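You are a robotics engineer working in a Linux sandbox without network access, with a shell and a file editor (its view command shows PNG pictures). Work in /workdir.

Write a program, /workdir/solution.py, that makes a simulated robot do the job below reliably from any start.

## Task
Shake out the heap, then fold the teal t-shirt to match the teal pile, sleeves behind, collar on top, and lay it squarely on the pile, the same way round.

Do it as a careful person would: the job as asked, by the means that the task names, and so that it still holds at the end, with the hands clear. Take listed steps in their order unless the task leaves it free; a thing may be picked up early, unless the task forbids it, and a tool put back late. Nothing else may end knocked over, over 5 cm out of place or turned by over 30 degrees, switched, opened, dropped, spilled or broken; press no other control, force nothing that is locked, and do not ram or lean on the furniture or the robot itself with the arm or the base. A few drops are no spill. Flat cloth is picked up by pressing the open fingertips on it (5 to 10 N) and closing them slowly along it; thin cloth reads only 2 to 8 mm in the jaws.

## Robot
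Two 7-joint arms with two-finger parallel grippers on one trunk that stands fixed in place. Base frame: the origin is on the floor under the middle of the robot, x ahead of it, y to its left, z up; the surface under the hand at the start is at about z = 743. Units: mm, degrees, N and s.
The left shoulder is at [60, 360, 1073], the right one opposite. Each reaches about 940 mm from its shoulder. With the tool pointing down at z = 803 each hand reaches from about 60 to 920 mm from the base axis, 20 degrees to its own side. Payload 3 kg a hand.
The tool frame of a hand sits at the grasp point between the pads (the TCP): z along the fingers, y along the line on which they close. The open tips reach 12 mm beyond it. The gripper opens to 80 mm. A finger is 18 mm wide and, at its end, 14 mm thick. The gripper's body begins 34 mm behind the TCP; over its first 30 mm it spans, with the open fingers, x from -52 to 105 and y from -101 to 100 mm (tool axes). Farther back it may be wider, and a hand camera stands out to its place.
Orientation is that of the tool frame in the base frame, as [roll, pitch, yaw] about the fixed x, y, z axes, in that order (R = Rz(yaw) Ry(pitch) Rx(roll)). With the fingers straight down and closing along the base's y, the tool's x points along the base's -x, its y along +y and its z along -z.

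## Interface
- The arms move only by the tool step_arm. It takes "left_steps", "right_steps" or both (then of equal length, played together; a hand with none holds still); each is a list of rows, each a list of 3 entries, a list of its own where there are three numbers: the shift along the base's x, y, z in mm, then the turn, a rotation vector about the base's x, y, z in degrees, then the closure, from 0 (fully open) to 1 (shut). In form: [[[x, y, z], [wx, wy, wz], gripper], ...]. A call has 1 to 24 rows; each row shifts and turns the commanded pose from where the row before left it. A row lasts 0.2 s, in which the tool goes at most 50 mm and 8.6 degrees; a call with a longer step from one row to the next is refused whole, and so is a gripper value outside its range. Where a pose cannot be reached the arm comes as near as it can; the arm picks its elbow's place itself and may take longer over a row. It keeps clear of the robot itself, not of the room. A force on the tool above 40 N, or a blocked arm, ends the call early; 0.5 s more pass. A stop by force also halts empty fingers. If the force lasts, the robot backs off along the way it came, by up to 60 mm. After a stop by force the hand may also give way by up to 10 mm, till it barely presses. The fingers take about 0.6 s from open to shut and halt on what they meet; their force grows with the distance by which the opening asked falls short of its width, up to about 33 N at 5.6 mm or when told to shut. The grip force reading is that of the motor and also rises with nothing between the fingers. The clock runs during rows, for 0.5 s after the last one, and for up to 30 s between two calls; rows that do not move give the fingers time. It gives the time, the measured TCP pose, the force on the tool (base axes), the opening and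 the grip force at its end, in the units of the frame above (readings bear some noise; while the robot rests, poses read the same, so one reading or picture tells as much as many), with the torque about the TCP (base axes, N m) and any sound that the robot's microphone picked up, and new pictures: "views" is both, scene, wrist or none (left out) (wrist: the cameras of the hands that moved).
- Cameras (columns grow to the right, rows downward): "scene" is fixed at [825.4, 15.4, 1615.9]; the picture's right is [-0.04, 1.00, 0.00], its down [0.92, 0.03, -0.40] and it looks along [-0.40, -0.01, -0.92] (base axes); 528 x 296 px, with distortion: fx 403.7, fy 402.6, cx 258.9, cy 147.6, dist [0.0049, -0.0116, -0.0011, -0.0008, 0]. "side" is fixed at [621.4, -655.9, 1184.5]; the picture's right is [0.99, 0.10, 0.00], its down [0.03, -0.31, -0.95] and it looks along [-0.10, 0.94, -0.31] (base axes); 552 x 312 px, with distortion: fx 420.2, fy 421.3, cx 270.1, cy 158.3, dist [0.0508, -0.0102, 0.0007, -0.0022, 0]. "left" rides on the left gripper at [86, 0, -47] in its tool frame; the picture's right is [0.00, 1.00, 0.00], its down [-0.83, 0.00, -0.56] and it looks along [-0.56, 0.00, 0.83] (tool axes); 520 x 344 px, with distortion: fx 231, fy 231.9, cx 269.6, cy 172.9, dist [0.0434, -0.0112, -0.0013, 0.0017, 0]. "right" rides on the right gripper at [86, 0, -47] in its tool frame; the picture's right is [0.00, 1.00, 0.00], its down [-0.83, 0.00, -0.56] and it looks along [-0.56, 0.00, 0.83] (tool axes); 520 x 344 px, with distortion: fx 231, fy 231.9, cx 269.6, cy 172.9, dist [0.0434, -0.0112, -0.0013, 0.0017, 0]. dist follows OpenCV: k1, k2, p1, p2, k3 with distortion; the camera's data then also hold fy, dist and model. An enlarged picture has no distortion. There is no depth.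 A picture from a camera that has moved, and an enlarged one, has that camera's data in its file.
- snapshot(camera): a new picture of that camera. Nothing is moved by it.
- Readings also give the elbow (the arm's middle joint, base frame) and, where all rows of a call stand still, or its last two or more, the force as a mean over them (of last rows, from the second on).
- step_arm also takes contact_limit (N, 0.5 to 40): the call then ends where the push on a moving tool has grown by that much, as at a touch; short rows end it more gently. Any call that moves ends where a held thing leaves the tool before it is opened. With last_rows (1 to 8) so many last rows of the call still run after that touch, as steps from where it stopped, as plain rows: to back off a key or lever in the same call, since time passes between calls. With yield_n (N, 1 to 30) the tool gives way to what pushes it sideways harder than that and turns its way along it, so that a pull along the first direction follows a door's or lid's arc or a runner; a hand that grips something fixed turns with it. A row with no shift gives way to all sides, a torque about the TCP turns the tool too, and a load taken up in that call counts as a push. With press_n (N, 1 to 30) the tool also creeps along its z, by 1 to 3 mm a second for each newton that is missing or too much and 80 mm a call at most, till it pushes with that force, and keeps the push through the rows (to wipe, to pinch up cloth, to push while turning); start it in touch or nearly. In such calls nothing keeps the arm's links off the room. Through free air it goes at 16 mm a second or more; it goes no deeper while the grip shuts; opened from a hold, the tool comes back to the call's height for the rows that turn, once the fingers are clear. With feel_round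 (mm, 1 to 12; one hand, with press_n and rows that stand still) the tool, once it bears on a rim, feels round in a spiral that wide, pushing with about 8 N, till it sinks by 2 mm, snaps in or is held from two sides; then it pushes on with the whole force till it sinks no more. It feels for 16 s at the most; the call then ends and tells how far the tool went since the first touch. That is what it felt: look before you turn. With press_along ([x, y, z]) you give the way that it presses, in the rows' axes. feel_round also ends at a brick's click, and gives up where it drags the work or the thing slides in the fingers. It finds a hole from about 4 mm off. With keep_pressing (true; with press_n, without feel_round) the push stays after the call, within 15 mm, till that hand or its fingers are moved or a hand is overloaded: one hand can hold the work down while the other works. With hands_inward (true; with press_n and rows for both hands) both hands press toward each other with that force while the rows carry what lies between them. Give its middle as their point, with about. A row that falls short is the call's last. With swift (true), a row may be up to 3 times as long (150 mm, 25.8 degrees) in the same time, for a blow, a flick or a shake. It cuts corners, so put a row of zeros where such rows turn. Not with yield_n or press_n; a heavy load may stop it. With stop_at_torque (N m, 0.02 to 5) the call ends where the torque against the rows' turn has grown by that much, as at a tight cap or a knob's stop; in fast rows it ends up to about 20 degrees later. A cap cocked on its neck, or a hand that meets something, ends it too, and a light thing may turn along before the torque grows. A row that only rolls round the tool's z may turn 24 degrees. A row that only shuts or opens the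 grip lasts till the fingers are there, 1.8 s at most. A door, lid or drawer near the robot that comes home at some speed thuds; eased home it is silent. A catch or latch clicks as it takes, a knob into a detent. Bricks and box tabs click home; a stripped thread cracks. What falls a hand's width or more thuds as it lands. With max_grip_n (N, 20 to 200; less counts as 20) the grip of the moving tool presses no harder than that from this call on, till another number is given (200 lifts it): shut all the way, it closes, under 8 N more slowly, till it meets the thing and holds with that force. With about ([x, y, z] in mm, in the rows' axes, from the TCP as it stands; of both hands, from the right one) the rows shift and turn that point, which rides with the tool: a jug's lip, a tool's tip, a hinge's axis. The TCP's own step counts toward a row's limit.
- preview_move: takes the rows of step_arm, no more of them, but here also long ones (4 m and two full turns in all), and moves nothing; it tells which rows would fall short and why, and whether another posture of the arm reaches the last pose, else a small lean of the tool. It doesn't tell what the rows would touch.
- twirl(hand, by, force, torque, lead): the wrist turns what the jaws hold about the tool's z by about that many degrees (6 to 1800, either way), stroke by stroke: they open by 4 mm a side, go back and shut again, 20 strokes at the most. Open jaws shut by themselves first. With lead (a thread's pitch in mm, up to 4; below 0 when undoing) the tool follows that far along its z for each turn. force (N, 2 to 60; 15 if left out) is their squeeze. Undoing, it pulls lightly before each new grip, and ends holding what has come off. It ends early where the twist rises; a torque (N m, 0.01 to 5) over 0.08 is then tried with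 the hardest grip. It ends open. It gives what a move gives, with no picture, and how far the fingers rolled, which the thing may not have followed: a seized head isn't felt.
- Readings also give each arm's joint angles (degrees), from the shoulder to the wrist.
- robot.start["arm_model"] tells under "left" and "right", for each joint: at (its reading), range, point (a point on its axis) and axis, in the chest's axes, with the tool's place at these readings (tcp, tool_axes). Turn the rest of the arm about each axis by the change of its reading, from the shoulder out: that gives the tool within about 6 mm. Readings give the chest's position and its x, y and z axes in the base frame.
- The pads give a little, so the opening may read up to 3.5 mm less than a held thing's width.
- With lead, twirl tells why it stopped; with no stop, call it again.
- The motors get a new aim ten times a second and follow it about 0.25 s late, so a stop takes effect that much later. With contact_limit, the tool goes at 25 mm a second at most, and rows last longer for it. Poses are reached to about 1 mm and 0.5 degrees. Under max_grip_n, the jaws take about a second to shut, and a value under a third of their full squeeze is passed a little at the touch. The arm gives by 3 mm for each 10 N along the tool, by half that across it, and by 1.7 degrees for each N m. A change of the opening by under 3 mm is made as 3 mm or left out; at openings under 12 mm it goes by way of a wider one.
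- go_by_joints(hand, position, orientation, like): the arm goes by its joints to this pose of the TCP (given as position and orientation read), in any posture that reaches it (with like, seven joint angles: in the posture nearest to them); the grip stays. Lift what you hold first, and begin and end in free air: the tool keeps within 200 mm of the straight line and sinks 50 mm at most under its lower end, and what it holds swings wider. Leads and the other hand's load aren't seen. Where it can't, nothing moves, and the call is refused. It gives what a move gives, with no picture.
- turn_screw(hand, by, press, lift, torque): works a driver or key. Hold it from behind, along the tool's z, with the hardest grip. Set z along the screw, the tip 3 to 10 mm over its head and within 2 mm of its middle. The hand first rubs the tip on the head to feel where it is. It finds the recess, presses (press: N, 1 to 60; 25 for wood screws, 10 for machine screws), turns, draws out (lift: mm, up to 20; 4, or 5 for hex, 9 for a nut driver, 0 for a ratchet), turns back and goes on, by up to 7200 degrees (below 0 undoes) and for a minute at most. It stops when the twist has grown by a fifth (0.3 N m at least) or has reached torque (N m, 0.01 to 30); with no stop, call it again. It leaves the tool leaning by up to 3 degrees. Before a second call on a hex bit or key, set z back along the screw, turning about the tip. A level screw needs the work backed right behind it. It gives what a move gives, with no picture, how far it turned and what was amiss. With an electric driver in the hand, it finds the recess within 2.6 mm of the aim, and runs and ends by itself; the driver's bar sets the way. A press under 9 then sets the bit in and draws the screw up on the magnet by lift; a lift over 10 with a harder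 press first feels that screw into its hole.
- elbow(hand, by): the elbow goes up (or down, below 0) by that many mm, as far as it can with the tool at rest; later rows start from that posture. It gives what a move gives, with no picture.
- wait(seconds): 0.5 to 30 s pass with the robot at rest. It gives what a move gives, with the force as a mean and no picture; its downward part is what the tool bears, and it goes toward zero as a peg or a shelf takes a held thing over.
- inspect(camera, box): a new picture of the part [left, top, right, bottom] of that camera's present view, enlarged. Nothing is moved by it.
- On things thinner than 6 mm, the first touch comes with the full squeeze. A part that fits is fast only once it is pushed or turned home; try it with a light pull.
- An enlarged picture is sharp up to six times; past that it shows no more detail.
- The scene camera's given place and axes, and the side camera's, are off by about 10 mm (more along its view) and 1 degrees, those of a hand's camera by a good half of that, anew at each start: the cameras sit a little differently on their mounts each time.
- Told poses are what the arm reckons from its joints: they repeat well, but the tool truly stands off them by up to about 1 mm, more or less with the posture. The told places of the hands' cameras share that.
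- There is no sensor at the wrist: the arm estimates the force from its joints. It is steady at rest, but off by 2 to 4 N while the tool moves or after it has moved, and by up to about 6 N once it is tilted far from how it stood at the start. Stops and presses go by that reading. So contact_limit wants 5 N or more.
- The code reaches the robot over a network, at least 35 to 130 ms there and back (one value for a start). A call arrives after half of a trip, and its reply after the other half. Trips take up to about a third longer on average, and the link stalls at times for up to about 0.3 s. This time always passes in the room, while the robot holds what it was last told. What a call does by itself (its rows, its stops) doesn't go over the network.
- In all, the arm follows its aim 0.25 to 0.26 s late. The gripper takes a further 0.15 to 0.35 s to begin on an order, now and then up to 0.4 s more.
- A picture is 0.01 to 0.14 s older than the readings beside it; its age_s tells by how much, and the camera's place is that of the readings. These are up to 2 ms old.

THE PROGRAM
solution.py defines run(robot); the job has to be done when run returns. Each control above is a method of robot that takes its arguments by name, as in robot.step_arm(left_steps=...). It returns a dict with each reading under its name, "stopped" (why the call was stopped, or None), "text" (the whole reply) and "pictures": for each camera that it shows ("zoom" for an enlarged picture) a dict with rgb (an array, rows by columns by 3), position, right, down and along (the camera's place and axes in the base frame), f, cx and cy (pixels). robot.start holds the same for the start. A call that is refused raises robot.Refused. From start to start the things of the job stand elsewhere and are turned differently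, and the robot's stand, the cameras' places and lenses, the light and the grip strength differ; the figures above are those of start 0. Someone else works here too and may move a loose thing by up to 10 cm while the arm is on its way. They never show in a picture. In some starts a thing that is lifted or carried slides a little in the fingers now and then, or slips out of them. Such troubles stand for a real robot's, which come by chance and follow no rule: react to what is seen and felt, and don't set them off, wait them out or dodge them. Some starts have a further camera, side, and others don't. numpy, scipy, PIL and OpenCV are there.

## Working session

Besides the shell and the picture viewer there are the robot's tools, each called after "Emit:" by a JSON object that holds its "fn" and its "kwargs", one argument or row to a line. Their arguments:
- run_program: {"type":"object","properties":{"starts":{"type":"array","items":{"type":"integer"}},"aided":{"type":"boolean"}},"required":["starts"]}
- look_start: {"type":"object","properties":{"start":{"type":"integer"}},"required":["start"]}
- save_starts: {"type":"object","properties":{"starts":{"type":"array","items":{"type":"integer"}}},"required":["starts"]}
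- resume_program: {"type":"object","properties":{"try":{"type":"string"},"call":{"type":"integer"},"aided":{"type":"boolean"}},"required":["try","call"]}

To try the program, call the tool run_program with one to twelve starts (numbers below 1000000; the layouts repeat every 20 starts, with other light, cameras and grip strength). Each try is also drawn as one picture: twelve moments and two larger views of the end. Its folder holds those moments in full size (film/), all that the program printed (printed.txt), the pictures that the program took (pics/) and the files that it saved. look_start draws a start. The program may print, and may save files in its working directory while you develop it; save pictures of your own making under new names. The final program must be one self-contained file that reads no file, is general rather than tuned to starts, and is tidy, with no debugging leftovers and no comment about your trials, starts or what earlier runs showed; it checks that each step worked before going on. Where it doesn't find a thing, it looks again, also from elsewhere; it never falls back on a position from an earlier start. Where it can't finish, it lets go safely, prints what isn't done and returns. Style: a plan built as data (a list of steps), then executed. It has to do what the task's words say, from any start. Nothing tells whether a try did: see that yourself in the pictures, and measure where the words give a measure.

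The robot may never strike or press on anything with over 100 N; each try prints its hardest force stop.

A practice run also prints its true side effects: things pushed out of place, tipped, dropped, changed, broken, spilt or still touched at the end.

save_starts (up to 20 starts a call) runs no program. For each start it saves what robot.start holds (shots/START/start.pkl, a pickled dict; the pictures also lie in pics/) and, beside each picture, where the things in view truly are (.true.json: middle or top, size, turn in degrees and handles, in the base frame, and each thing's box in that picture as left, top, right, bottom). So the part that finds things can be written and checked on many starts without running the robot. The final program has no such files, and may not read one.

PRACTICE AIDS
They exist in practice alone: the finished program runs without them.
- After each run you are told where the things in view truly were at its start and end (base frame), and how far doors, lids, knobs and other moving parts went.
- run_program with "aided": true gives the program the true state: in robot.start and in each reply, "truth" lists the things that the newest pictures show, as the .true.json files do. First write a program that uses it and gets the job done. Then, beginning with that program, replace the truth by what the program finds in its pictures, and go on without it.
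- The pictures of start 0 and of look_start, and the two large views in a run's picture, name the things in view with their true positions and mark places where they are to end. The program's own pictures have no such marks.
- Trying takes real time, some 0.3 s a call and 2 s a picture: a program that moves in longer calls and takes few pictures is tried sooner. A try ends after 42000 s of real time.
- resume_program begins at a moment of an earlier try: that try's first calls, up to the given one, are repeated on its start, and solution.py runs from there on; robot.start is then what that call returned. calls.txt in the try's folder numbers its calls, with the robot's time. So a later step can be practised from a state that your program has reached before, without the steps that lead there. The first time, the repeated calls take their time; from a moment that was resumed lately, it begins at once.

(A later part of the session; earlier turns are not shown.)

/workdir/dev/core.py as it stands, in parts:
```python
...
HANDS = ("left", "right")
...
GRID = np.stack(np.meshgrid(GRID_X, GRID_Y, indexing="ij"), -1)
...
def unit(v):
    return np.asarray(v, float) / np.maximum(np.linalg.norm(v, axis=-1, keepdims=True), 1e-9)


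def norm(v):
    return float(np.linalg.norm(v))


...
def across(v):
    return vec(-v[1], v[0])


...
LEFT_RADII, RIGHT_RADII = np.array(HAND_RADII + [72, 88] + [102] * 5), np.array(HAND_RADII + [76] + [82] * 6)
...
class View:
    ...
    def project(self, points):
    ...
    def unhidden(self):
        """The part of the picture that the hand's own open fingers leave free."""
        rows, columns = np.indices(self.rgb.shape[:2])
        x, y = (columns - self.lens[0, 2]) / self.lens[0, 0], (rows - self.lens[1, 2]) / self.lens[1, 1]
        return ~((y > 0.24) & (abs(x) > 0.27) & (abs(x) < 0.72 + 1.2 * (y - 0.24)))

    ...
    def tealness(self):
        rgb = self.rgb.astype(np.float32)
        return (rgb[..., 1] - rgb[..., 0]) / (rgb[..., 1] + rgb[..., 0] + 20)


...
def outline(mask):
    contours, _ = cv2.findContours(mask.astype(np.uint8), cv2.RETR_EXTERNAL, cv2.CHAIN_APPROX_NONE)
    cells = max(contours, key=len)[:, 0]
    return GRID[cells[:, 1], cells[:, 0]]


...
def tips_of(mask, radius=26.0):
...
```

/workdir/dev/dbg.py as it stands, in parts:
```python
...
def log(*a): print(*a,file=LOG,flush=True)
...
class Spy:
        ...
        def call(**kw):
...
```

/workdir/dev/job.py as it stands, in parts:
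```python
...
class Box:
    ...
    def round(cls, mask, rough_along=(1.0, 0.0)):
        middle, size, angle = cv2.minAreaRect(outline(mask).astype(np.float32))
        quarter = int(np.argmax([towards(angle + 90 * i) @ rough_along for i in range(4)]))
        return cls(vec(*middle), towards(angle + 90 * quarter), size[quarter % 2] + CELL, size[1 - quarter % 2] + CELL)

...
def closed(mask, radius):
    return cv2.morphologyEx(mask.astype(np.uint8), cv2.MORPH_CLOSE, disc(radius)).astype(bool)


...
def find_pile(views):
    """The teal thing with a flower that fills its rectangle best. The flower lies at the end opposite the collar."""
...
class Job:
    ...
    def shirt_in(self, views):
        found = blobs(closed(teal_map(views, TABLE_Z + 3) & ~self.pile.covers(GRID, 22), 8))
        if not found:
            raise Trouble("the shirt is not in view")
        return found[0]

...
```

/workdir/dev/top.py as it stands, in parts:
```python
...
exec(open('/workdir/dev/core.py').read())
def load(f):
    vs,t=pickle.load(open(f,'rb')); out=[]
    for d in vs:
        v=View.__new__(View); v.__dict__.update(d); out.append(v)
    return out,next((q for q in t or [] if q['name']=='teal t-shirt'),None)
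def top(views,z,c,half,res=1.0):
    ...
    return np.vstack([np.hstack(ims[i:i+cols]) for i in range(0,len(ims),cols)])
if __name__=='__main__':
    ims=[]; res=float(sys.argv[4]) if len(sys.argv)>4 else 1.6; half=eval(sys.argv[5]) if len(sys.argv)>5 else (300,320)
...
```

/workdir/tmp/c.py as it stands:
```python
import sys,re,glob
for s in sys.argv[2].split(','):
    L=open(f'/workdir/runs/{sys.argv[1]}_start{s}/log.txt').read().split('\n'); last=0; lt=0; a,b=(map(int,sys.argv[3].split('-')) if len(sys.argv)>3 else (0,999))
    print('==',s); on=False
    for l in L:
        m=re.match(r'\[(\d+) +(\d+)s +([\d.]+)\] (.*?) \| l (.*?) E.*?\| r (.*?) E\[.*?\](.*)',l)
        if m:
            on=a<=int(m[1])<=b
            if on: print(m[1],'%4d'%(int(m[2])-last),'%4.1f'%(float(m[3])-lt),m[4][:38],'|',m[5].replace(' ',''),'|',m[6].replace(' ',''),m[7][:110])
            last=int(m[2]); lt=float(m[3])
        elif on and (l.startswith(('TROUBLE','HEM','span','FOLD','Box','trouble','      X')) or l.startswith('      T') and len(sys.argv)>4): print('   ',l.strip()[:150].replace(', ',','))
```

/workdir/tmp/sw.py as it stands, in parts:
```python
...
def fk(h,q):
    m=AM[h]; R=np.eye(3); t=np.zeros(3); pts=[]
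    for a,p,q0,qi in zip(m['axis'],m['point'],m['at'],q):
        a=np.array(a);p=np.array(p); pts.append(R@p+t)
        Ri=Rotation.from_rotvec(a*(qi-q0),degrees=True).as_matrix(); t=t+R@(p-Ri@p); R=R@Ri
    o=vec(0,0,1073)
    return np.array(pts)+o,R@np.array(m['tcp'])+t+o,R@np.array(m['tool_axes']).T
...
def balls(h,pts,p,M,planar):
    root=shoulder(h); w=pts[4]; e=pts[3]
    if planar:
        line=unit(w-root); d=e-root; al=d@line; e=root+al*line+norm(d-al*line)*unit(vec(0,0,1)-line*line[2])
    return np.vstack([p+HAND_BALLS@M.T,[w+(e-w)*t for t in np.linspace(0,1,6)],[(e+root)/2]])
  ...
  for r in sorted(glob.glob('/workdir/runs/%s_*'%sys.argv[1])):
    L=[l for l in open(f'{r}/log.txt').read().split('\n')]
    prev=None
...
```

View /workdir/v/t.png

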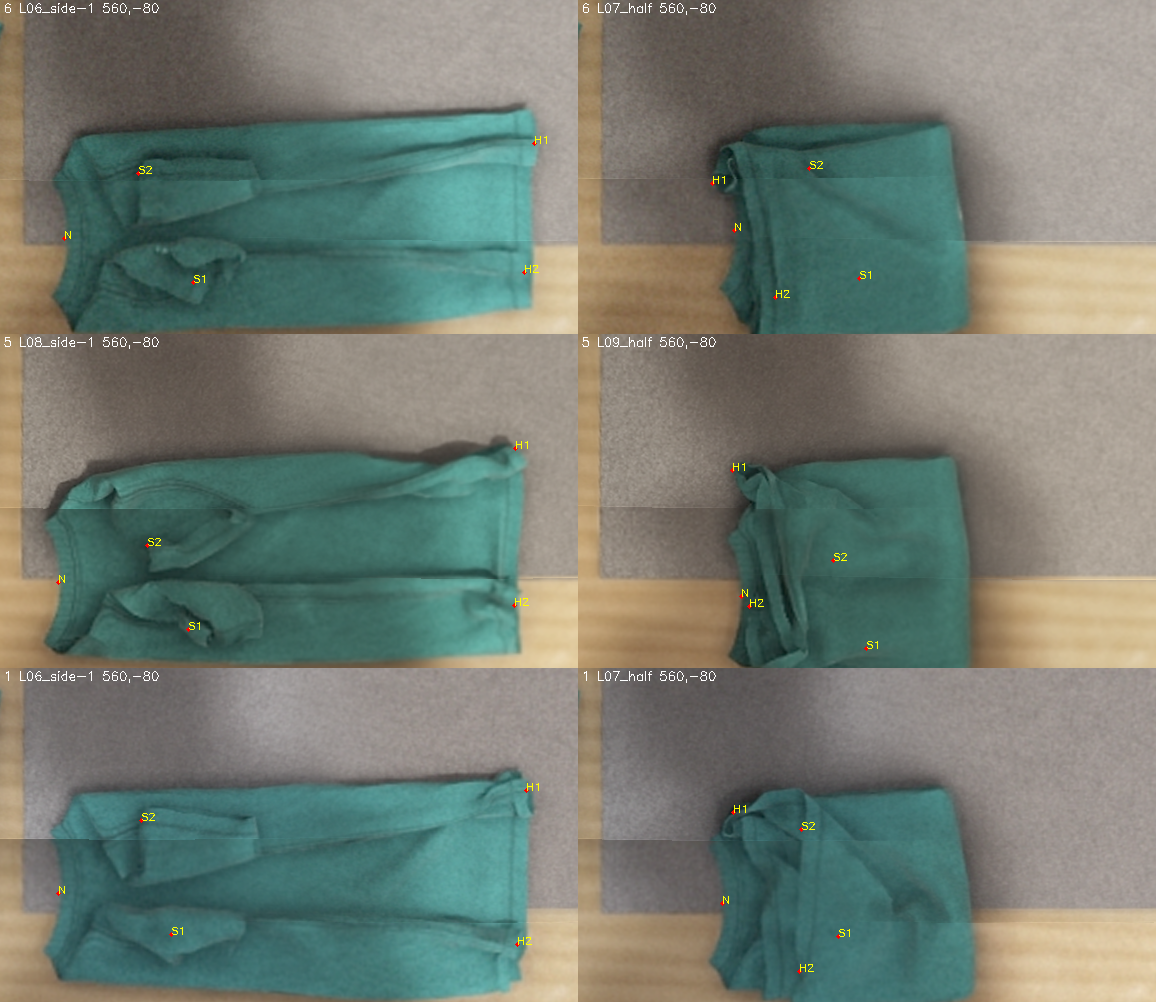

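```bash
cd /workdir && cat > tmp/p.py <<'E'
"""p.py run start:call[:cams] ... -> v/t.png ; pictures are numbered by count of picture-giving calls"""
import sys,re,glob,json,cv2,numpy as np,os
def pics(run,s,call):
    L=open(f'/workdir/runs/{run}_start{s}/log.txt').read()
    skip=sum(1 for m in re.finditer(r'^\[(\d+) .*?\] (\S+) n(\d+)',L,re.M) if int(m[1])<call and m[3]=='0')
    return f'/workdir/runs/{run}_start{s}/pics/%03d_'%(call-skip)
ims=[]; W=int(os.environ.get('W',400))
for a in sys.argv[2:]:
    s,calls,cams=a.split(':')
    for c in calls.split(','):
        for cam in cams:
            f=pics(sys.argv[1],s,int(c))+{'l':'left','r':'right','s':'side','c':'scene'}[cam]+'.png'
            if not os.path.exists(f): continue
            im=cv2.imread(f); im=(255*(im/255)**0.75).astype(np.uint8); im=cv2.resize(im,(W,int(W*0.64)),interpolation=cv2.INTER_AREA); cv2.putText(im,f'{s}:{c}{cam}',(3,14),0,0.5,(0,255,255),1); ims.append(im)
cols=1640//W
while len(ims)%cols: ims.append(0*ims[0])
cv2.imwrite('/workdir/v/t.png',np.vstack([np.hstack(ims[i:i+cols]) for i in range(0,len(ims),cols)]))
E
for s in 0 1 3 6 4 5 10 8 9 14 16; do echo -n "$s:$(ls runs/019_start$s/pics | grep -c side.png) "; done; python3 tmp/p.py 019 6:84,85,86,87,88,89:lr 0:113,114:sc
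```

```text
0:1 1:1 3:1 6:1 4:1 5:1 10:1 8:1 9:1 14:1 16:1 
```

View /workdir/v/t.png

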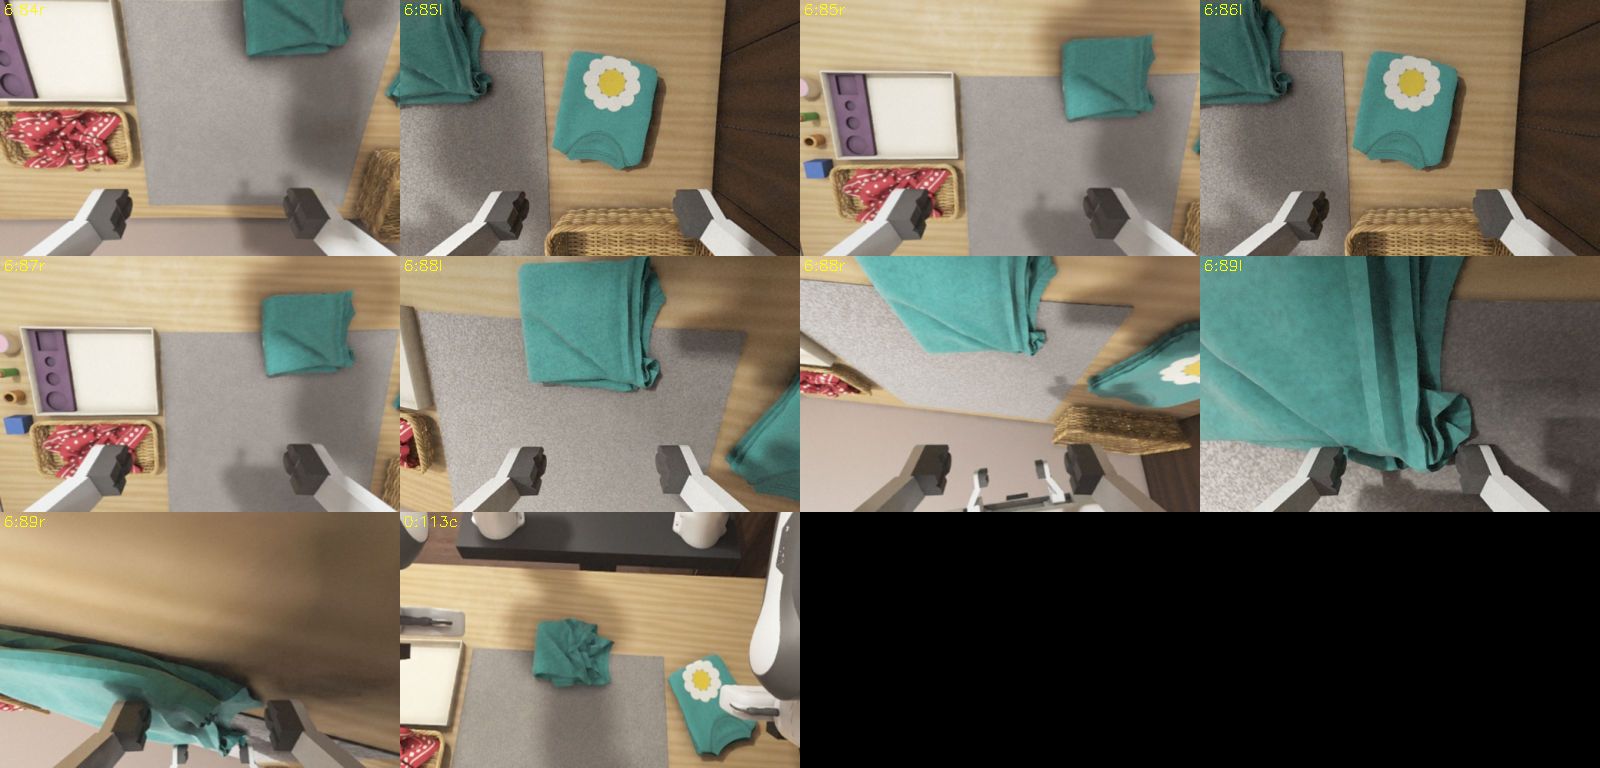

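```bash
cd /workdir && sed -i 's/(call-skip)/call/' tmp/p.py && python3 tmp/p.py 019 6:85,86,87,88:lrc 5:119,120,121:lr 6:70,71:lr
```

```text
(no output)
```

View /workdir/v/t.png

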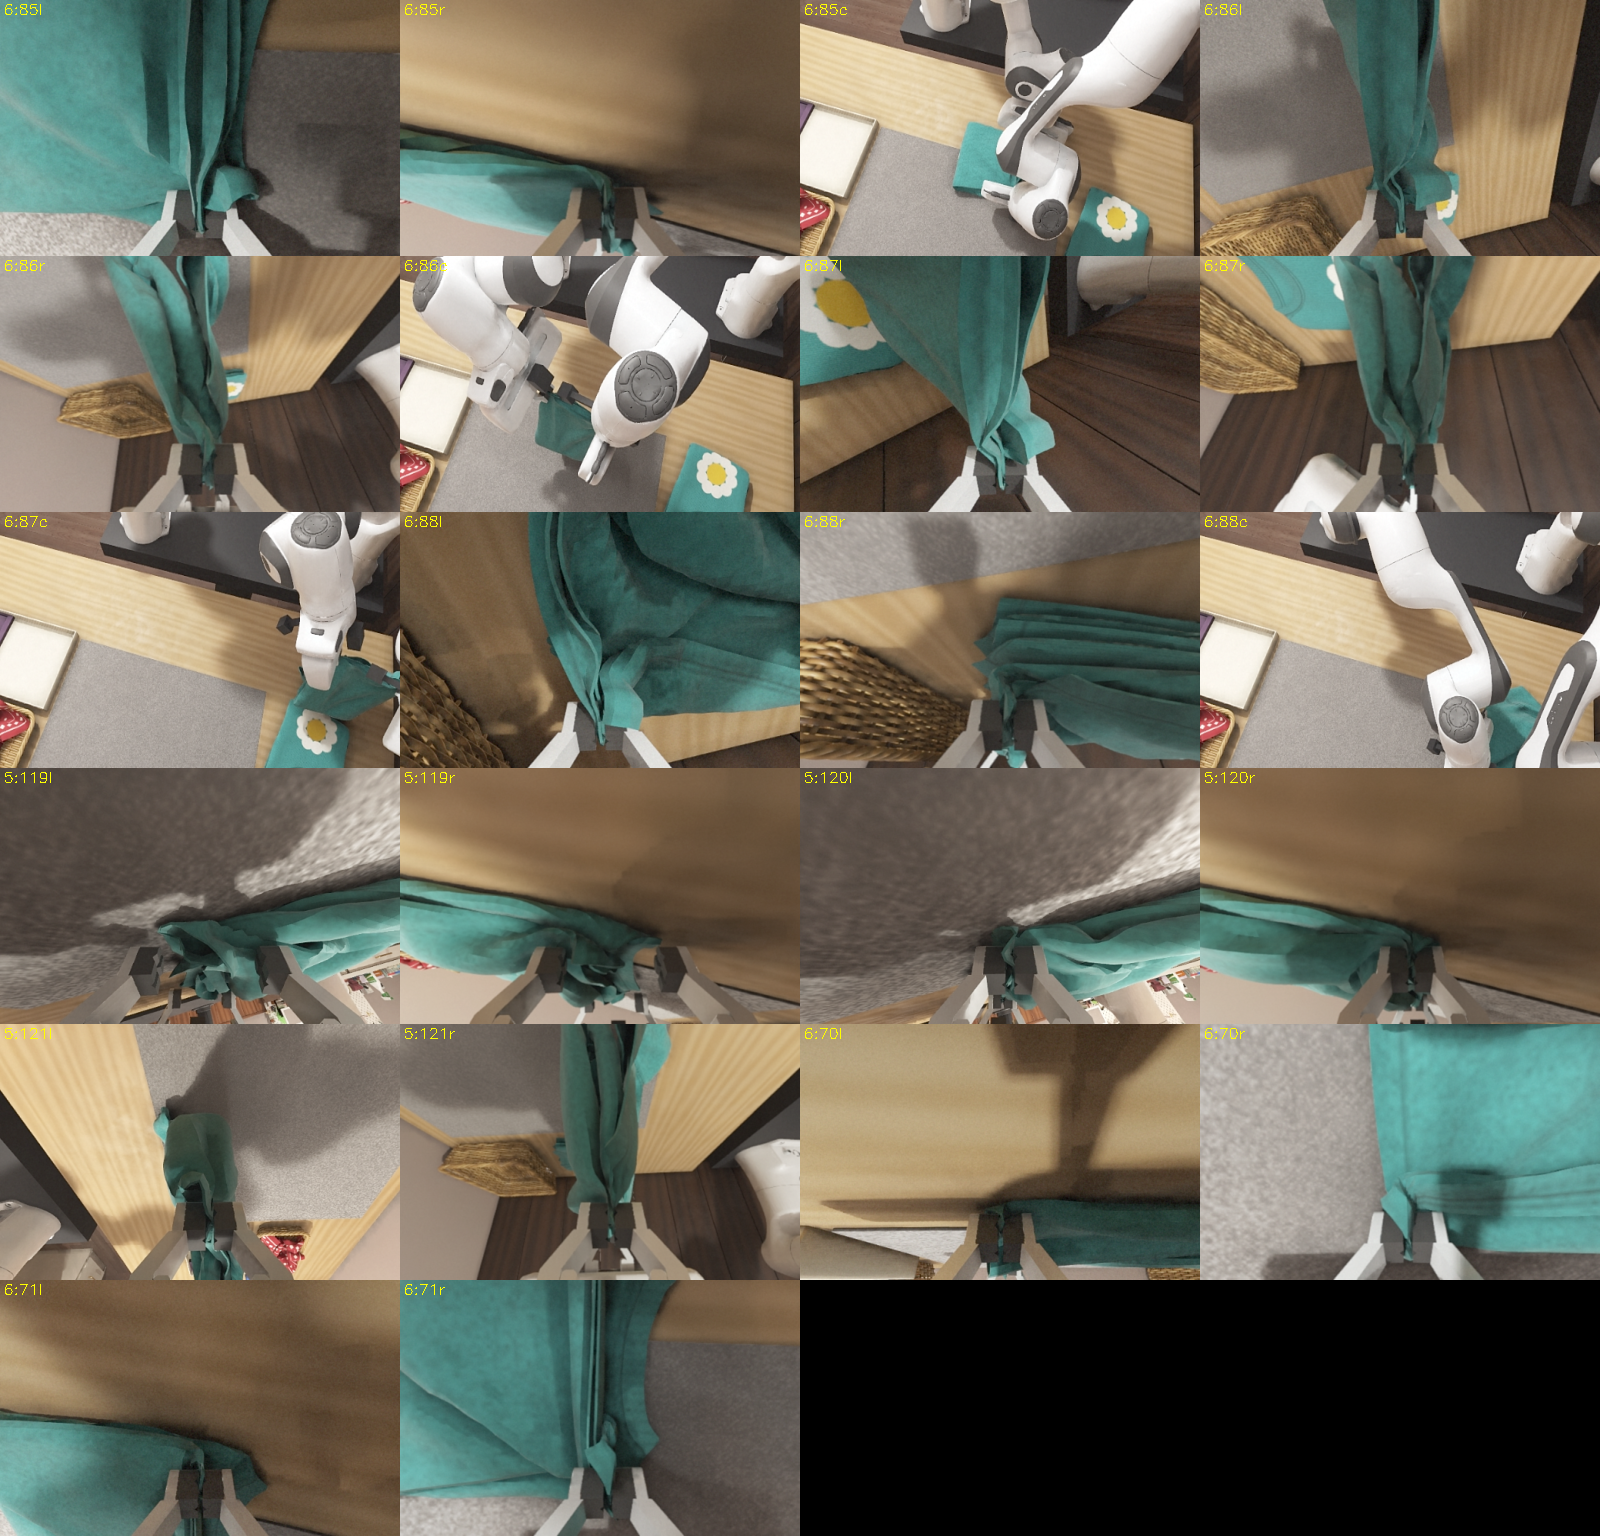

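```bash
cd /workdir && python3 tmp/p.py 019 8:30,31:lr 9:30,31:lr 6:31,32,34,37:lr 4:30,31:lr 8:77,78:l 2:47,48:l; python3 tmp/c.py 019 4 29-38; for s in 0 1 3 6 14 16 4 5 10; do python3 tmp/c.py 019 $s | grep -E 'press_n' | sed -E 's/^([0-9]+) +([0-9]+) +([0-9.]+) (\w+).*\| .*,([0-9.]+)\]F.*o([0-9.]+) \| .*,([0-9.]+)\]F.*o([0-9.]+).*/\4 \3s z\5 o\6 z\7 o\8/' | cut -c1-45 | tr '\n' ';'; echo " <$s"; done
```

```text
== 4
29   15  3.3 spread/pinch n8 c1.0 swift | [621,12,960.6]F[0.9,1.0,-0.4]o34.0 | [616,-264,961.0]F[0.1,-0.2,1.7]o34.0  
30   27  1.6 spread/pinch n5 c0.0  | [620,12,762.0]F[0.6,0.2,0.0]o34.0 | [616,-265,762.9]F[-0.5,-0.7,1.4]o34.0  
31  236  3.5 spread/pinch n3 c0.0 press_n max_grip_ | [622,11,758.1]F[-1.4,1.1,6.7]o2.0 | [616,-264,757.8]F[-0.3,0.5,6.9]o3.4  
32  228  3.5 lay_hem/spread n11 c0.1 swift | [467,-30,1091.9]F[1.0,0.8,-0.6]o2.0 | [702,-121,1123.4]F[-0.9,0.1,1.6]o3.2  
    X ['left hand out of reach,approached as far as the arm can: row 9 (row 9: the arm would meet the other arm; short by 34.0 mm and 14.0 degrees)']
33  177  2.9 lay_hem/spread n3 c0.0 swift | [443,-70,1199.7]F[-0.1,0.2,1.2]o2.0 | [698,-69,1198.6]F[0.2,0.9,1.8]o3.2  
34   94  2.1 spread/stretch n4 c0.0 contact_limit | [417,-70,1199.7]F[4.0,1.2,-0.7]o2.0 | [724,-68,1199.4]F[-4.7,-0.4,1.0]o3.4  stopped in row 4 (right hand): the force on the tool changed by as much as was asked; the commanded pose now 
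35  220  4.4 lay_hem/spread n11 c0.3 swift | [414,-7,1227.3]F[3.1,1.7,-1.1]o2.0 | [707,18,1218.7]F[-2.6,-1.4,2.7]o3.2  
    X ['left hand out of reach,approached as far as the arm can: row 10 (row 10: the arm would meet the other arm; short by 26.0 mm and 5.0 degrees)']
36   57  1.0 lay_hem/spread n1 c0.0 swift | [405,111,1184.6]F[2.8,4.7,1.2]o2.0 | [695,117,1182.8]F[-4.5,0.5,1.7]o3.2  
37  266  4.5 lay_hem/spread n13 c0.5 swift | [410,-320,768.1]F[1.2,-0.9,-0.7]o2.0 | [693,-321,772.0]F[-1.6,0.1,0.5]o3.2  
38  126  2.8 spread/let_go n4 c0.0  | [410,-321,893.1]F[-0.1,0.3,-0.3]o34.0 | [693,-323,895.8]F[0.4,-1.1,1.7]o34.2  
    span 294.20653160897797
spread 3.1s z759.0 o5.0 z756.9 o1.9;spread 3.0s z759.4 o6.5 z758.2 o3.4;spread 2.4s z757.8 o3.6 z754.8 o4.2;spread 2.5s z758.0 o2.9 z757.9 o2.3;fold_side 2.2s z758.7 o4.8 z756.5 o3.4;fold_side 3.0s z759.5 o4.0 z758.4 o3.6;fold_hem 3.9s z756.8 o1.9 z761.3 o3.8;onto_pile 3.2s z762.3 o3.6 z760.8 o0.0; <0
spread 3.5s z759.6 o3.4 z758.2 o3.7;spread 2.7s z757.8 o3.4 z757.7 o2.2;fold_side 2.5s z756.5 o4.7 z756.9 o3.4;fold_side 3.4s z759.2 o2.2 z757.8 o2.8;fold_hem 4.1s z757.2 o1.9 z759.7 o3.1;onto_pile 4.1s z762.2 o3.4 z759.0 o2.5; <1
spread 3.5s z759.5 o3.1 z758.6 o3.4;spread 2.6s z758.0 o3.4 z757.6 o1.8;fold_side 3.1s z757.9 o4.0 z756.1 o4.5;fold_side 3.1s z759.3 o4.6 z758.8 o2.7;fold_hem 3.5s z757.3 o1.9 z760.8 o2.5;onto_pile 3.6s z760.3 o2.2 z757.0 o2.9; <3
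spread 3.8s z759.9 o3.2 z758.7 o3.2;spread 3.6s z757.6 o3.2 z757.9 o2.3;fold_side 3.3s z757.0 o3.2 z756.6 o4.1;fold_side 2.9s z759.0 o4.3 z758.0 o3.8;fold_hem 4.2s z757.2 o2.6 z761.1 o4.3;onto_pile 5.0s z761.6 o4.9 z759.2 o5.8; <6
spread 4.0s z758.9 o3.6 z758.7 o4.0;spread 3.1s z756.9 o3.6 z757.8 o2.2;fold_side 3.5s z757.9 o4.3 z755.8 o3.6;fold_side 3.5s z756.7 o3.2 z758.5 o3.2; <14
spread 1.8s z758.6 o3.6 z758.8 o4.1;spread 1.8s z758.0 o3.6 z758.0 o2.0;fold_side 2.7s z757.4 o5.0 z756.6 o3.4; <16
spread 2.4s z759.4 o3.2 z759.7 o2.8;spread 3.5s z758.1 o2.0 z757.8 o3.4;fold_side 3.2s z755.1 o4.4 z757.0 o3.2;fold_side 3.3s z758.9 o3.2 z760.4 o2.2;fold_hem 3.7s z759.6 o2.2 z761.2 o2.2;onto_pile 3.4s z763.8 o0.0 z761.5 o0.0; <4
spread 3.2s z759.9 o4.4 z761.8 o5.9;spread 3.5s z757.1 o5.9 z758.1 o2.0;spread 3.3s z756.8 o2.3 z756.6 o4.4;spread 3.0s z759.9 o2.3 z756.4 o4.2;fold_side 3.5s z755.1 o4.4 z756.7 o4.2;fold_side 3.4s z758.5 o5.2 z758.3 o3.5;fold_hem 3.4s z757.9 o2.9 z761.4 o3.8;onto_pile 4.3s z761.4 o4.4 z759.2 o3.2; <5
spread 3.3s z760.4 o3.6 z759.9 o5.6;spread 3.2s z756.5 o3.4 z759.0 o2.0;fold_side 2.4s z758.0 o4.5 z755.9 o3.9;fold_side 3.2s z757.6 o3.6 z758.8 o3.6;fold_hem 3.6s z756.9 o2.5 z761.7 o3.6;onto_pile 3.8s z761.3 o3.4 z758.3 o5.0; <10
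```

View /workdir/v/t.png

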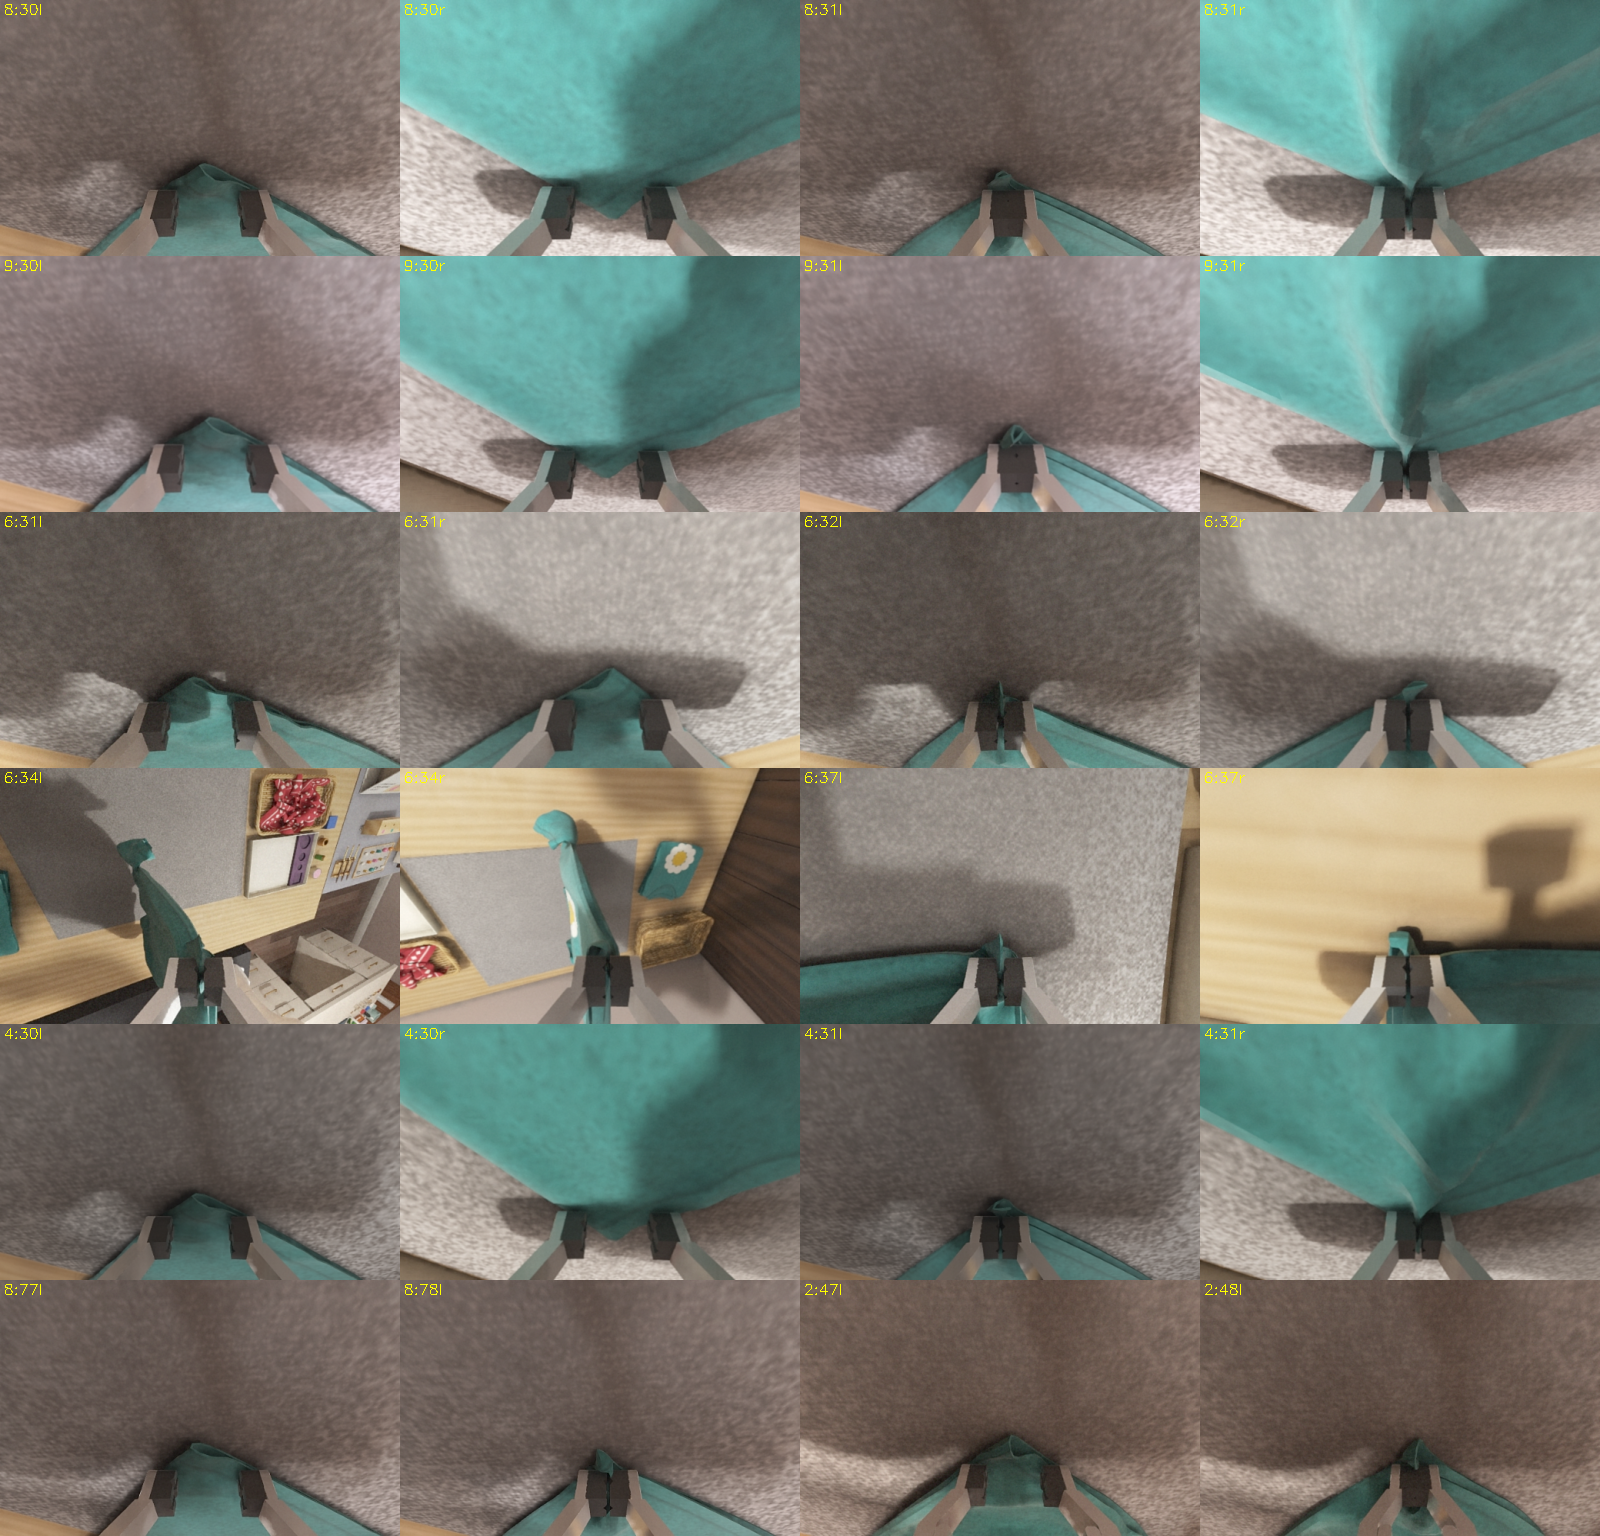

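```bash
cd /workdir && cat > tmp/lib.py <<'E'
import sys,glob,pickle,re,os
log=print
for f in ('core','moves','job'): exec(open(f'/workdir/dev/{f}.py').read())
src=open('/workdir/dev/top.py').read(); exec(src[src.index('def load'):src.index("if __name__")])
_P={}
def pile_of(f):
    d=os.path.dirname(f)
    if d not in _P: _P[d]=find_pile(load(sorted(glob.glob(d+'/L*_pile.pkl'))[0])[0])
    return _P[d]
def mask_of(f):
    views,t=load(f); j=Job.__new__(Job); j.pile=pile_of(f); return views,j.shirt_in(views),t
E
cat > tmp/h2.py <<'E'
exec(open('/workdir/tmp/lib.py').read())
def stitch(views,a,b,u):
    pts=a+np.linspace(0.15,0.85,40)[:,None,None]*(b-a)+np.arange(-24,45.)[:,None]*u
    out=[]
    for v in views:
        px=v.project(np.dstack([pts,np.full(pts.shape[:2],746.)])).astype(np.float32)
        get=lambda im:cv2.remap(im.astype(np.float32),px[...,0],px[...,1],cv2.INTER_LINEAR)
        ok=get(v.unhidden()).min(1)>0.99
        if ok.sum()<15: continue
        teal=get(v.tealness())[ok]; g=np.log(get(v.rgb[...,1])[ok]+5)
        e=np.argmax(teal>0.5*np.median(teal[:,-15:]),1); e=np.clip(ndimage.median_filter(e,5),0,42)
        prof=np.median(g[np.arange(len(e))[:,None],e[:,None]+np.arange(26)],0)
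        d=np.arange(10,19); dip=np.minimum(prof[d-5],prof[d+5])-prof[d]
        out.append((round(float(dip.max())*100,1),int(d[dip.argmax()])))
    return out
for f in sorted(glob.glob('/workdir/runs/019*/L*op*.pkl')):
    views,mask,t=mask_of(f); m=closed(mask,16); tips=tips_of(m); edge=outline(m); C=np.array(t['own_corners'])[:,:2]
    for a,b in itertools.combinations(tips,2):
        L=norm(a.xy-b.xy)
        if not 240<L<345: continue
        w=unit(b.xy-a.xy); u=across(w); u=u*np.sign(u@(GRID[m].mean(0)-a.xy))
        line=a.xy+np.linspace(.1,.9,20)[:,None]*(b.xy-a.xy); dev=cdist(line,edge).min(1).max()
        if dev>22: continue
        hem=max(min(norm(p.xy-c) for p in(a,b)) for c in C[:2])
        print(f[18:-4],'HEM' if hem<40 else '   ',round(L),'dev',round(dev),'fill %.2f %.2f'%(a.filled,b.filled),stitch(views,a.xy,b.xy,u))
E
python3 tmp/h2.py
```

```text
start0/L04_op1     260 dev 14 fill 0.15 0.19 [(0.7, 16), (2.3, 14)]
start0/L04_op1     266 dev 21 fill 0.14 0.32 [(0.8, 17), (-0.8, 17)]
start0/L05_op2 HEM 304 dev 3 fill 0.32 0.33 [(13.6, 14), (8.4, 14), (16.7, 14), (9.7, 14)]
start0/L06_op3 HEM 313 dev 8 fill 0.19 0.32 [(10.9, 13), (6.7, 14), (8.7, 15)]
start0/L06_op3     314 dev 14 fill 0.19 0.44 [(-0.3, 14), (-0.5, 14)]
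start1/L03_op0     263 dev 15 fill 0.31 0.43 [(-0.2, 13), (-0.0, 11)]
start1/L03_op0 HEM 310 dev 7 fill 0.31 0.32 [(13.3, 14), (13.0, 14), (10.1, 14), (11.9, 14)]
start1/L03_op0     248 dev 18 fill 0.27 0.44 [(0.8, 18), (0.5, 12)]
start1/L04_op1 HEM 304 dev 6 fill 0.26 0.22 [(5.2, 10), (7.4, 13), (10.1, 13)]
start10/L04_op1     259 dev 21 fill 0.41 0.25 [(2.2, 18), (1.1, 18)]
start10/L04_op1 HEM 280 dev 4 fill 0.25 0.27 [(4.7, 13), (5.0, 18), (2.4, 10)]
start10/L04_op1     332 dev 21 fill 0.25 0.41 [(0.7, 18), (0.8, 18)]
start14/L03_op0 HEM 314 dev 8 fill 0.32 0.32 [(10.2, 14), (10.2, 13), (17.5, 14), (13.5, 14)]
start14/L04_op1     268 dev 14 fill 0.44 0.36 [(1.5, 15), (1.3, 17)]
start14/L04_op1 HEM 292 dev 7 fill 0.36 0.27 [(3.5, 10), (8.2, 12), (4.7, 10), (8.6, 12)]
start16/L03_op0 HEM 320 dev 9 fill 0.29 0.29 [(14.1, 14), (15.7, 15), (13.6, 14), (15.0, 14)]
start16/L03_op0     270 dev 9 fill 0.23 0.43 [(1.4, 16), (0.5, 12)]
start16/L04_op1 HEM 302 dev 8 fill 0.29 0.24 [(5.8, 11), (9.1, 13), (11.8, 14)]
start16/L04_op1     262 dev 22 fill 0.43 0.38 [(0.1, 15), (1.4, 14), (0.8, 17), (0.5, 16)]
start2/L03_op0     252 dev 18 fill 0.43 0.36 [(3.2, 10), (3.1, 10)]
start2/L03_op0     292 dev 22 fill 0.43 0.34 [(2.0, 11), (3.6, 10)]
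start2/L04_op1 HEM 272 dev 17 fill 0.16 0.30 [(4.0, 12), (6.7, 14), (4.4, 14)]
start3/L03_op0 HEM 306 dev 5 fill 0.33 0.32 [(12.6, 14), (6.9, 14), (14.0, 14), (11.4, 14)]
start3/L03_op0     263 dev 20 fill 0.28 0.42 [(-0.6, 16), (1.0, 18)]
start3/L04_op1     252 dev 16 fill 0.43 0.31 [(1.8, 12), (2.1, 15)]
start3/L04_op1 HEM 288 dev 8 fill 0.31 0.22 [(3.8, 17), (6.1, 17), (1.6, 18), (6.0, 17)]
start4/L03_op0 HEM 304 dev 5 fill 0.35 0.31 [(10.4, 14), (9.2, 13), (9.0, 14), (8.7, 15)]
start4/L04_op1 HEM 298 dev 16 fill 0.25 0.26 [(-5.4, 10), (-4.8, 10), (-7.5, 17), (-3.3, 10)]
start5/L03_op0     313 dev 19 fill 0.31 0.34 [(9.6, 13), (2.7, 13)]
start5/L04_op1 HEM 256 dev 7 fill 0.28 0.32 [(13.4, 14), (10.6, 15), (3.0, 18)]
start5/L04_op1     340 dev 15 fill 0.32 0.40 [(1.3, 16), (0.7, 13), (0.9, 17), (-0.0, 13)]
start5/L05_op2 HEM 305 dev 7 fill 0.25 0.30 [(10.0, 13), (8.1, 14), (9.9, 15)]
start5/L06_op3 HEM 298 dev 8 fill 0.30 0.23 [(2.9, 18), (0.1, 11), (4.2, 12)]
start6/L03_op0 HEM 306 dev 5 fill 0.32 0.30 [(14.3, 14), (8.5, 14), (16.7, 14), (12.9, 14)]
start6/L04_op1 HEM 306 dev 8 fill 0.29 0.20 [(-4.2, 17), (5.7, 12), (6.1, 12)]
start8/L03_op0 HEM 304 dev 7 fill 0.32 0.31 [(13.1, 14), (10.4, 14), (12.3, 15), (9.2, 16)]
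start8/L05_op2     278 dev 22 fill 0.39 0.28 [(2.2, 12), (1.8, 15)]
start8/L06_op3 HEM 313 dev 5 fill 0.33 0.32 [(11.9, 13), (10.0, 13), (11.8, 13), (10.9, 14)]
start9/L03_op0 HEM 304 dev 5 fill 0.33 0.31 [(8.1, 13), (10.6, 13), (7.8, 15), (11.1, 15)]
start9/L05_op2     322 dev 16 fill 0.25 0.34 [(-1.0, 11), (-1.1, 15)]
start9/L07_op4     290 dev 17 fill 0.27 0.34 [(1.9, 12), (1.0, 10)]
start9/L08_op5 HEM 311 dev 13 fill 0.27 0.33 [(9.5, 10), (2.8, 18), (-3.4, 16)]
start9/L08_op5     342 dev 20 fill 0.33 0.39 [(-2.5, 18), (1.2, 12), (-4.0, 16), (-3.4, 13)]
```

```bash
cd /workdir && cat > tmp/k2.py <<'E'
import sys; sys.argv=['']
src=open('/workdir/tmp/sw.py').read(); exec(src[:src.index("if __name__")])
for r in sorted(glob.glob('/workdir/runs/01[89]_*')):
    L=open(f'{r}/log.txt').read().split('\n')
    for i,l in enumerate(L):
        if l.startswith('      X') and 'meet the other' in l:
            J=eval(L[i-1][8:]); F=[fk(h,q) for h,q in zip(HANDS,J)]; B=[balls(h,*f,0) for h,f in zip(HANDS,F)]
            g=cdist(*B)-LEFT_RADII[:,None]-RIGHT_RADII; a,b=np.unravel_index(g.argmin(),g.shape)
            print(r[-11:],re.search(r'\] (\S+) n',L[i-2])[1],re.findall(r'(left|right) hand.*?row (\d+).*?by ([\d.]+) mm and ([\d.]+)',l),'gap',round(g.min()),a,b,[np.round(f[1]).astype(int).tolist() for f in F],J)
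E
python3 tmp/k2.py | cut -c1-260
```

```text
/018_start0 lay_hem/spread [('left', '7', '6.0', '3.0')] gap 53 8 9 [[489, -5, 1099], [703, -171, 1103]] [[14, 13, 28, 97, -2, 87, -14], [-13, 25, 37, 85, -16, 75, 44]]
/018_start0 lay_hem/spread [('left', '11', '86.0', '14.0')] gap 33 1 11 [[398, 26, 1218], [715, 105, 1185]] [[15, 6, 24, 89, 14, 116, 42], [-7, 64, 84, 56, -39, 69, 47]]
/018_start1 lay_hem/spread [('left', '10', '14.0', '2.0')] gap 50 8 9 [[403, 8, 1225], [717, 22, 1215]] [[27, 7, 13, 86, 14, 115, 43], [-12, 51, 72, 57, -24, 77, 41]]
/018_start2 lay_hem/spread [('left', '10', '15.0', '7.0')] gap 48 8 9 [[471, -10, 1126], [699, -139, 1138]] [[16, 12, 27, 94, 0, 93, -4], [-20, 27, 48, 82, -13, 76, 44]]
/018_start2 lay_hem/spread [('left', '11', '74.0', '12.0')] gap 45 8 9 [[399, 43, 1212], [708, 111, 1190]] [[15, 5, 22, 91, 14, 117, 41], [-7, 68, 91, 56, -46, 71, 50]]
/018_start3 lay_hem/spread [('left', '7', '19.0', '0.0')] gap 57 1 11 [[411, -70, 1172], [731, -77, 1155]] [[33, 10, 13, 90, 14, 97, 46], [-26, 47, 71, 72, -25, 74, 36]]
/018_start7 lay_hem/spread [('left', '10', '14.0', '2.0')] gap 45 8 9 [[403, 7, 1219], [719, 21, 1224]] [[20, 8, 21, 86, 13, 115, 44], [-13, 54, 78, 56, -30, 78, 42]]
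/018_start9 lay_hem/spread [('left', '10', '26.0', '11.0')] gap 57 8 9 [[484, 6, 1122], [698, -139, 1139]] [[23, 11, 17, 95, 1, 92, -11], [-18, 26, 45, 82, -11, 76, 43]]
/018_start9 lay_hem/spread [('left', '11', '86.0', '14.0')] gap 30 1 11 [[401, 31, 1213], [710, 109, 1187]] [[35, 6, 2, 89, 15, 117, 40], [-7, 63, 83, 57, -38, 68, 48]]
/019_start0 spread/pinch [('left', '4', '13.0', '2.0')] gap 42 1 5 [[595, 82, 964], [778, -16, 950]] [[17, 14, 11, 119, -6, 41, 18], [11, 55, 28, 58, -30, 67, 40]]
/019_start0 spread [('left', '1', '52.0', '6.0')] gap 43 1 5 [[598, 67, 784], [785, -13, 837]] [[22, 36, 6, 116, -14, 23, 25], [8, 62, 27, 65, -27, 47, 38]]
/019_start0 onto_pile [('right', '3', '3.0', '4.0')] gap 45 9 7 [[561, 6, 814], [417, 14, 811]] [[-15, 48, 48, 113, -28, 35, -135], [8, 27, 33, 135, -37, 20, 72]]
/019_start1 look/views_from [('left', '2', '30.0', '8.0')] gap 35 1 5 [[446, 23, 946], [576, -47, 963]] [[-9, 11, 49, 128, -2, 52, 43], [27, 48, -6, 64, 25, 114, 20]]
/019_start2 lay_hem/spread [('left', '2', '19.0', '8.0')] gap 44 8 9 [[456, -40, 1052], [620, -196, 1065]] [[31, 10, 15, 107, -2, 74, -17], [-48, 16, 69, 111, -16, 64, 50]]
/019_start2 lay_hem/spread [('left', '11', '62.0', '10.0')] gap 43 8 9 [[401, 53, 1205], [709, 111, 1185]] [[25, 5, 10, 92, 15, 118, 39], [-6, 74, 100, 55, -57, 75, 52]]
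/019_start2 let_go [('left', '4', '15.0', '0.0'), ('right', '4', '25.0', '0.0')] gap -13 1 11 [[462, -64, 1309], [680, -69, 1299]] [[37, 14, 4, 65, 16, 107, 46], [13, 41, 11, 27, 19, 110, 28]]
/019_start4 lay_hem/spread [('left', '9', '34.0', '14.0')] gap 22 8 10 [[466, -29, 1093], [704, -120, 1123]] [[32, 9, 12, 102, 0, 81, 4], [-5, 25, 30, 81, -5, 74, 31]]
/019_start4 lay_hem/spread [('left', '10', '26.0', '5.0')] gap 48 1 11 [[415, -6, 1229], [707, 22, 1224]] [[62, 9, -25, 83, 17, 114, 40], [-17, 59, 89, 61, -41, 79, 47]]
/019_start6 fold_hem/let_go [('left', '4', '37.0', '0.0')] gap 12 8 10 [[423, 18, 863], [577, 25, 907]] [[2, 16, 38, 139, 8, 27, 35], [36, 46, -5, 72, 16, 91, 24]]
/019_start8 lay_hem/spread [('left', '9', '34.0', '14.0')] gap 53 8 10 [[466, -34, 1094], [708, -130, 1123]] [[32, 9, 12, 102, 1, 80, 4], [-25, 35, 59, 80, -23, 77, 42]]
/019_start8 let_go [('left', '1', '12.0', '0.0'), ('right', '1', '25.0', '0.0')] gap -13 1 11 [[447, -67, 1290], [697, -67, 1263]] [[34, 16, 12, 64, 9, 111, 49], [2, 50, 55, 26, -17, 109, 34]]
/019_start9 lay_hem/spread [('left', '7', '3.0', '1.0')] gap 39 8 10 [[486, -14, 1052], [691, -171, 1049]] [[30, 10, 12, 107, -2, 73, -14], [15, 21, 2, 93, -1, 67, 32]]
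/019_start9 lay_hem/spread [('left', '2', '26.0', '11.0')] gap 26 8 10 [[462, -34, 1100], [706, -126, 1132]] [[32, 9, 12, 101, 2, 82, 7], [-6, 25, 31, 80, -6, 75, 31]]
```

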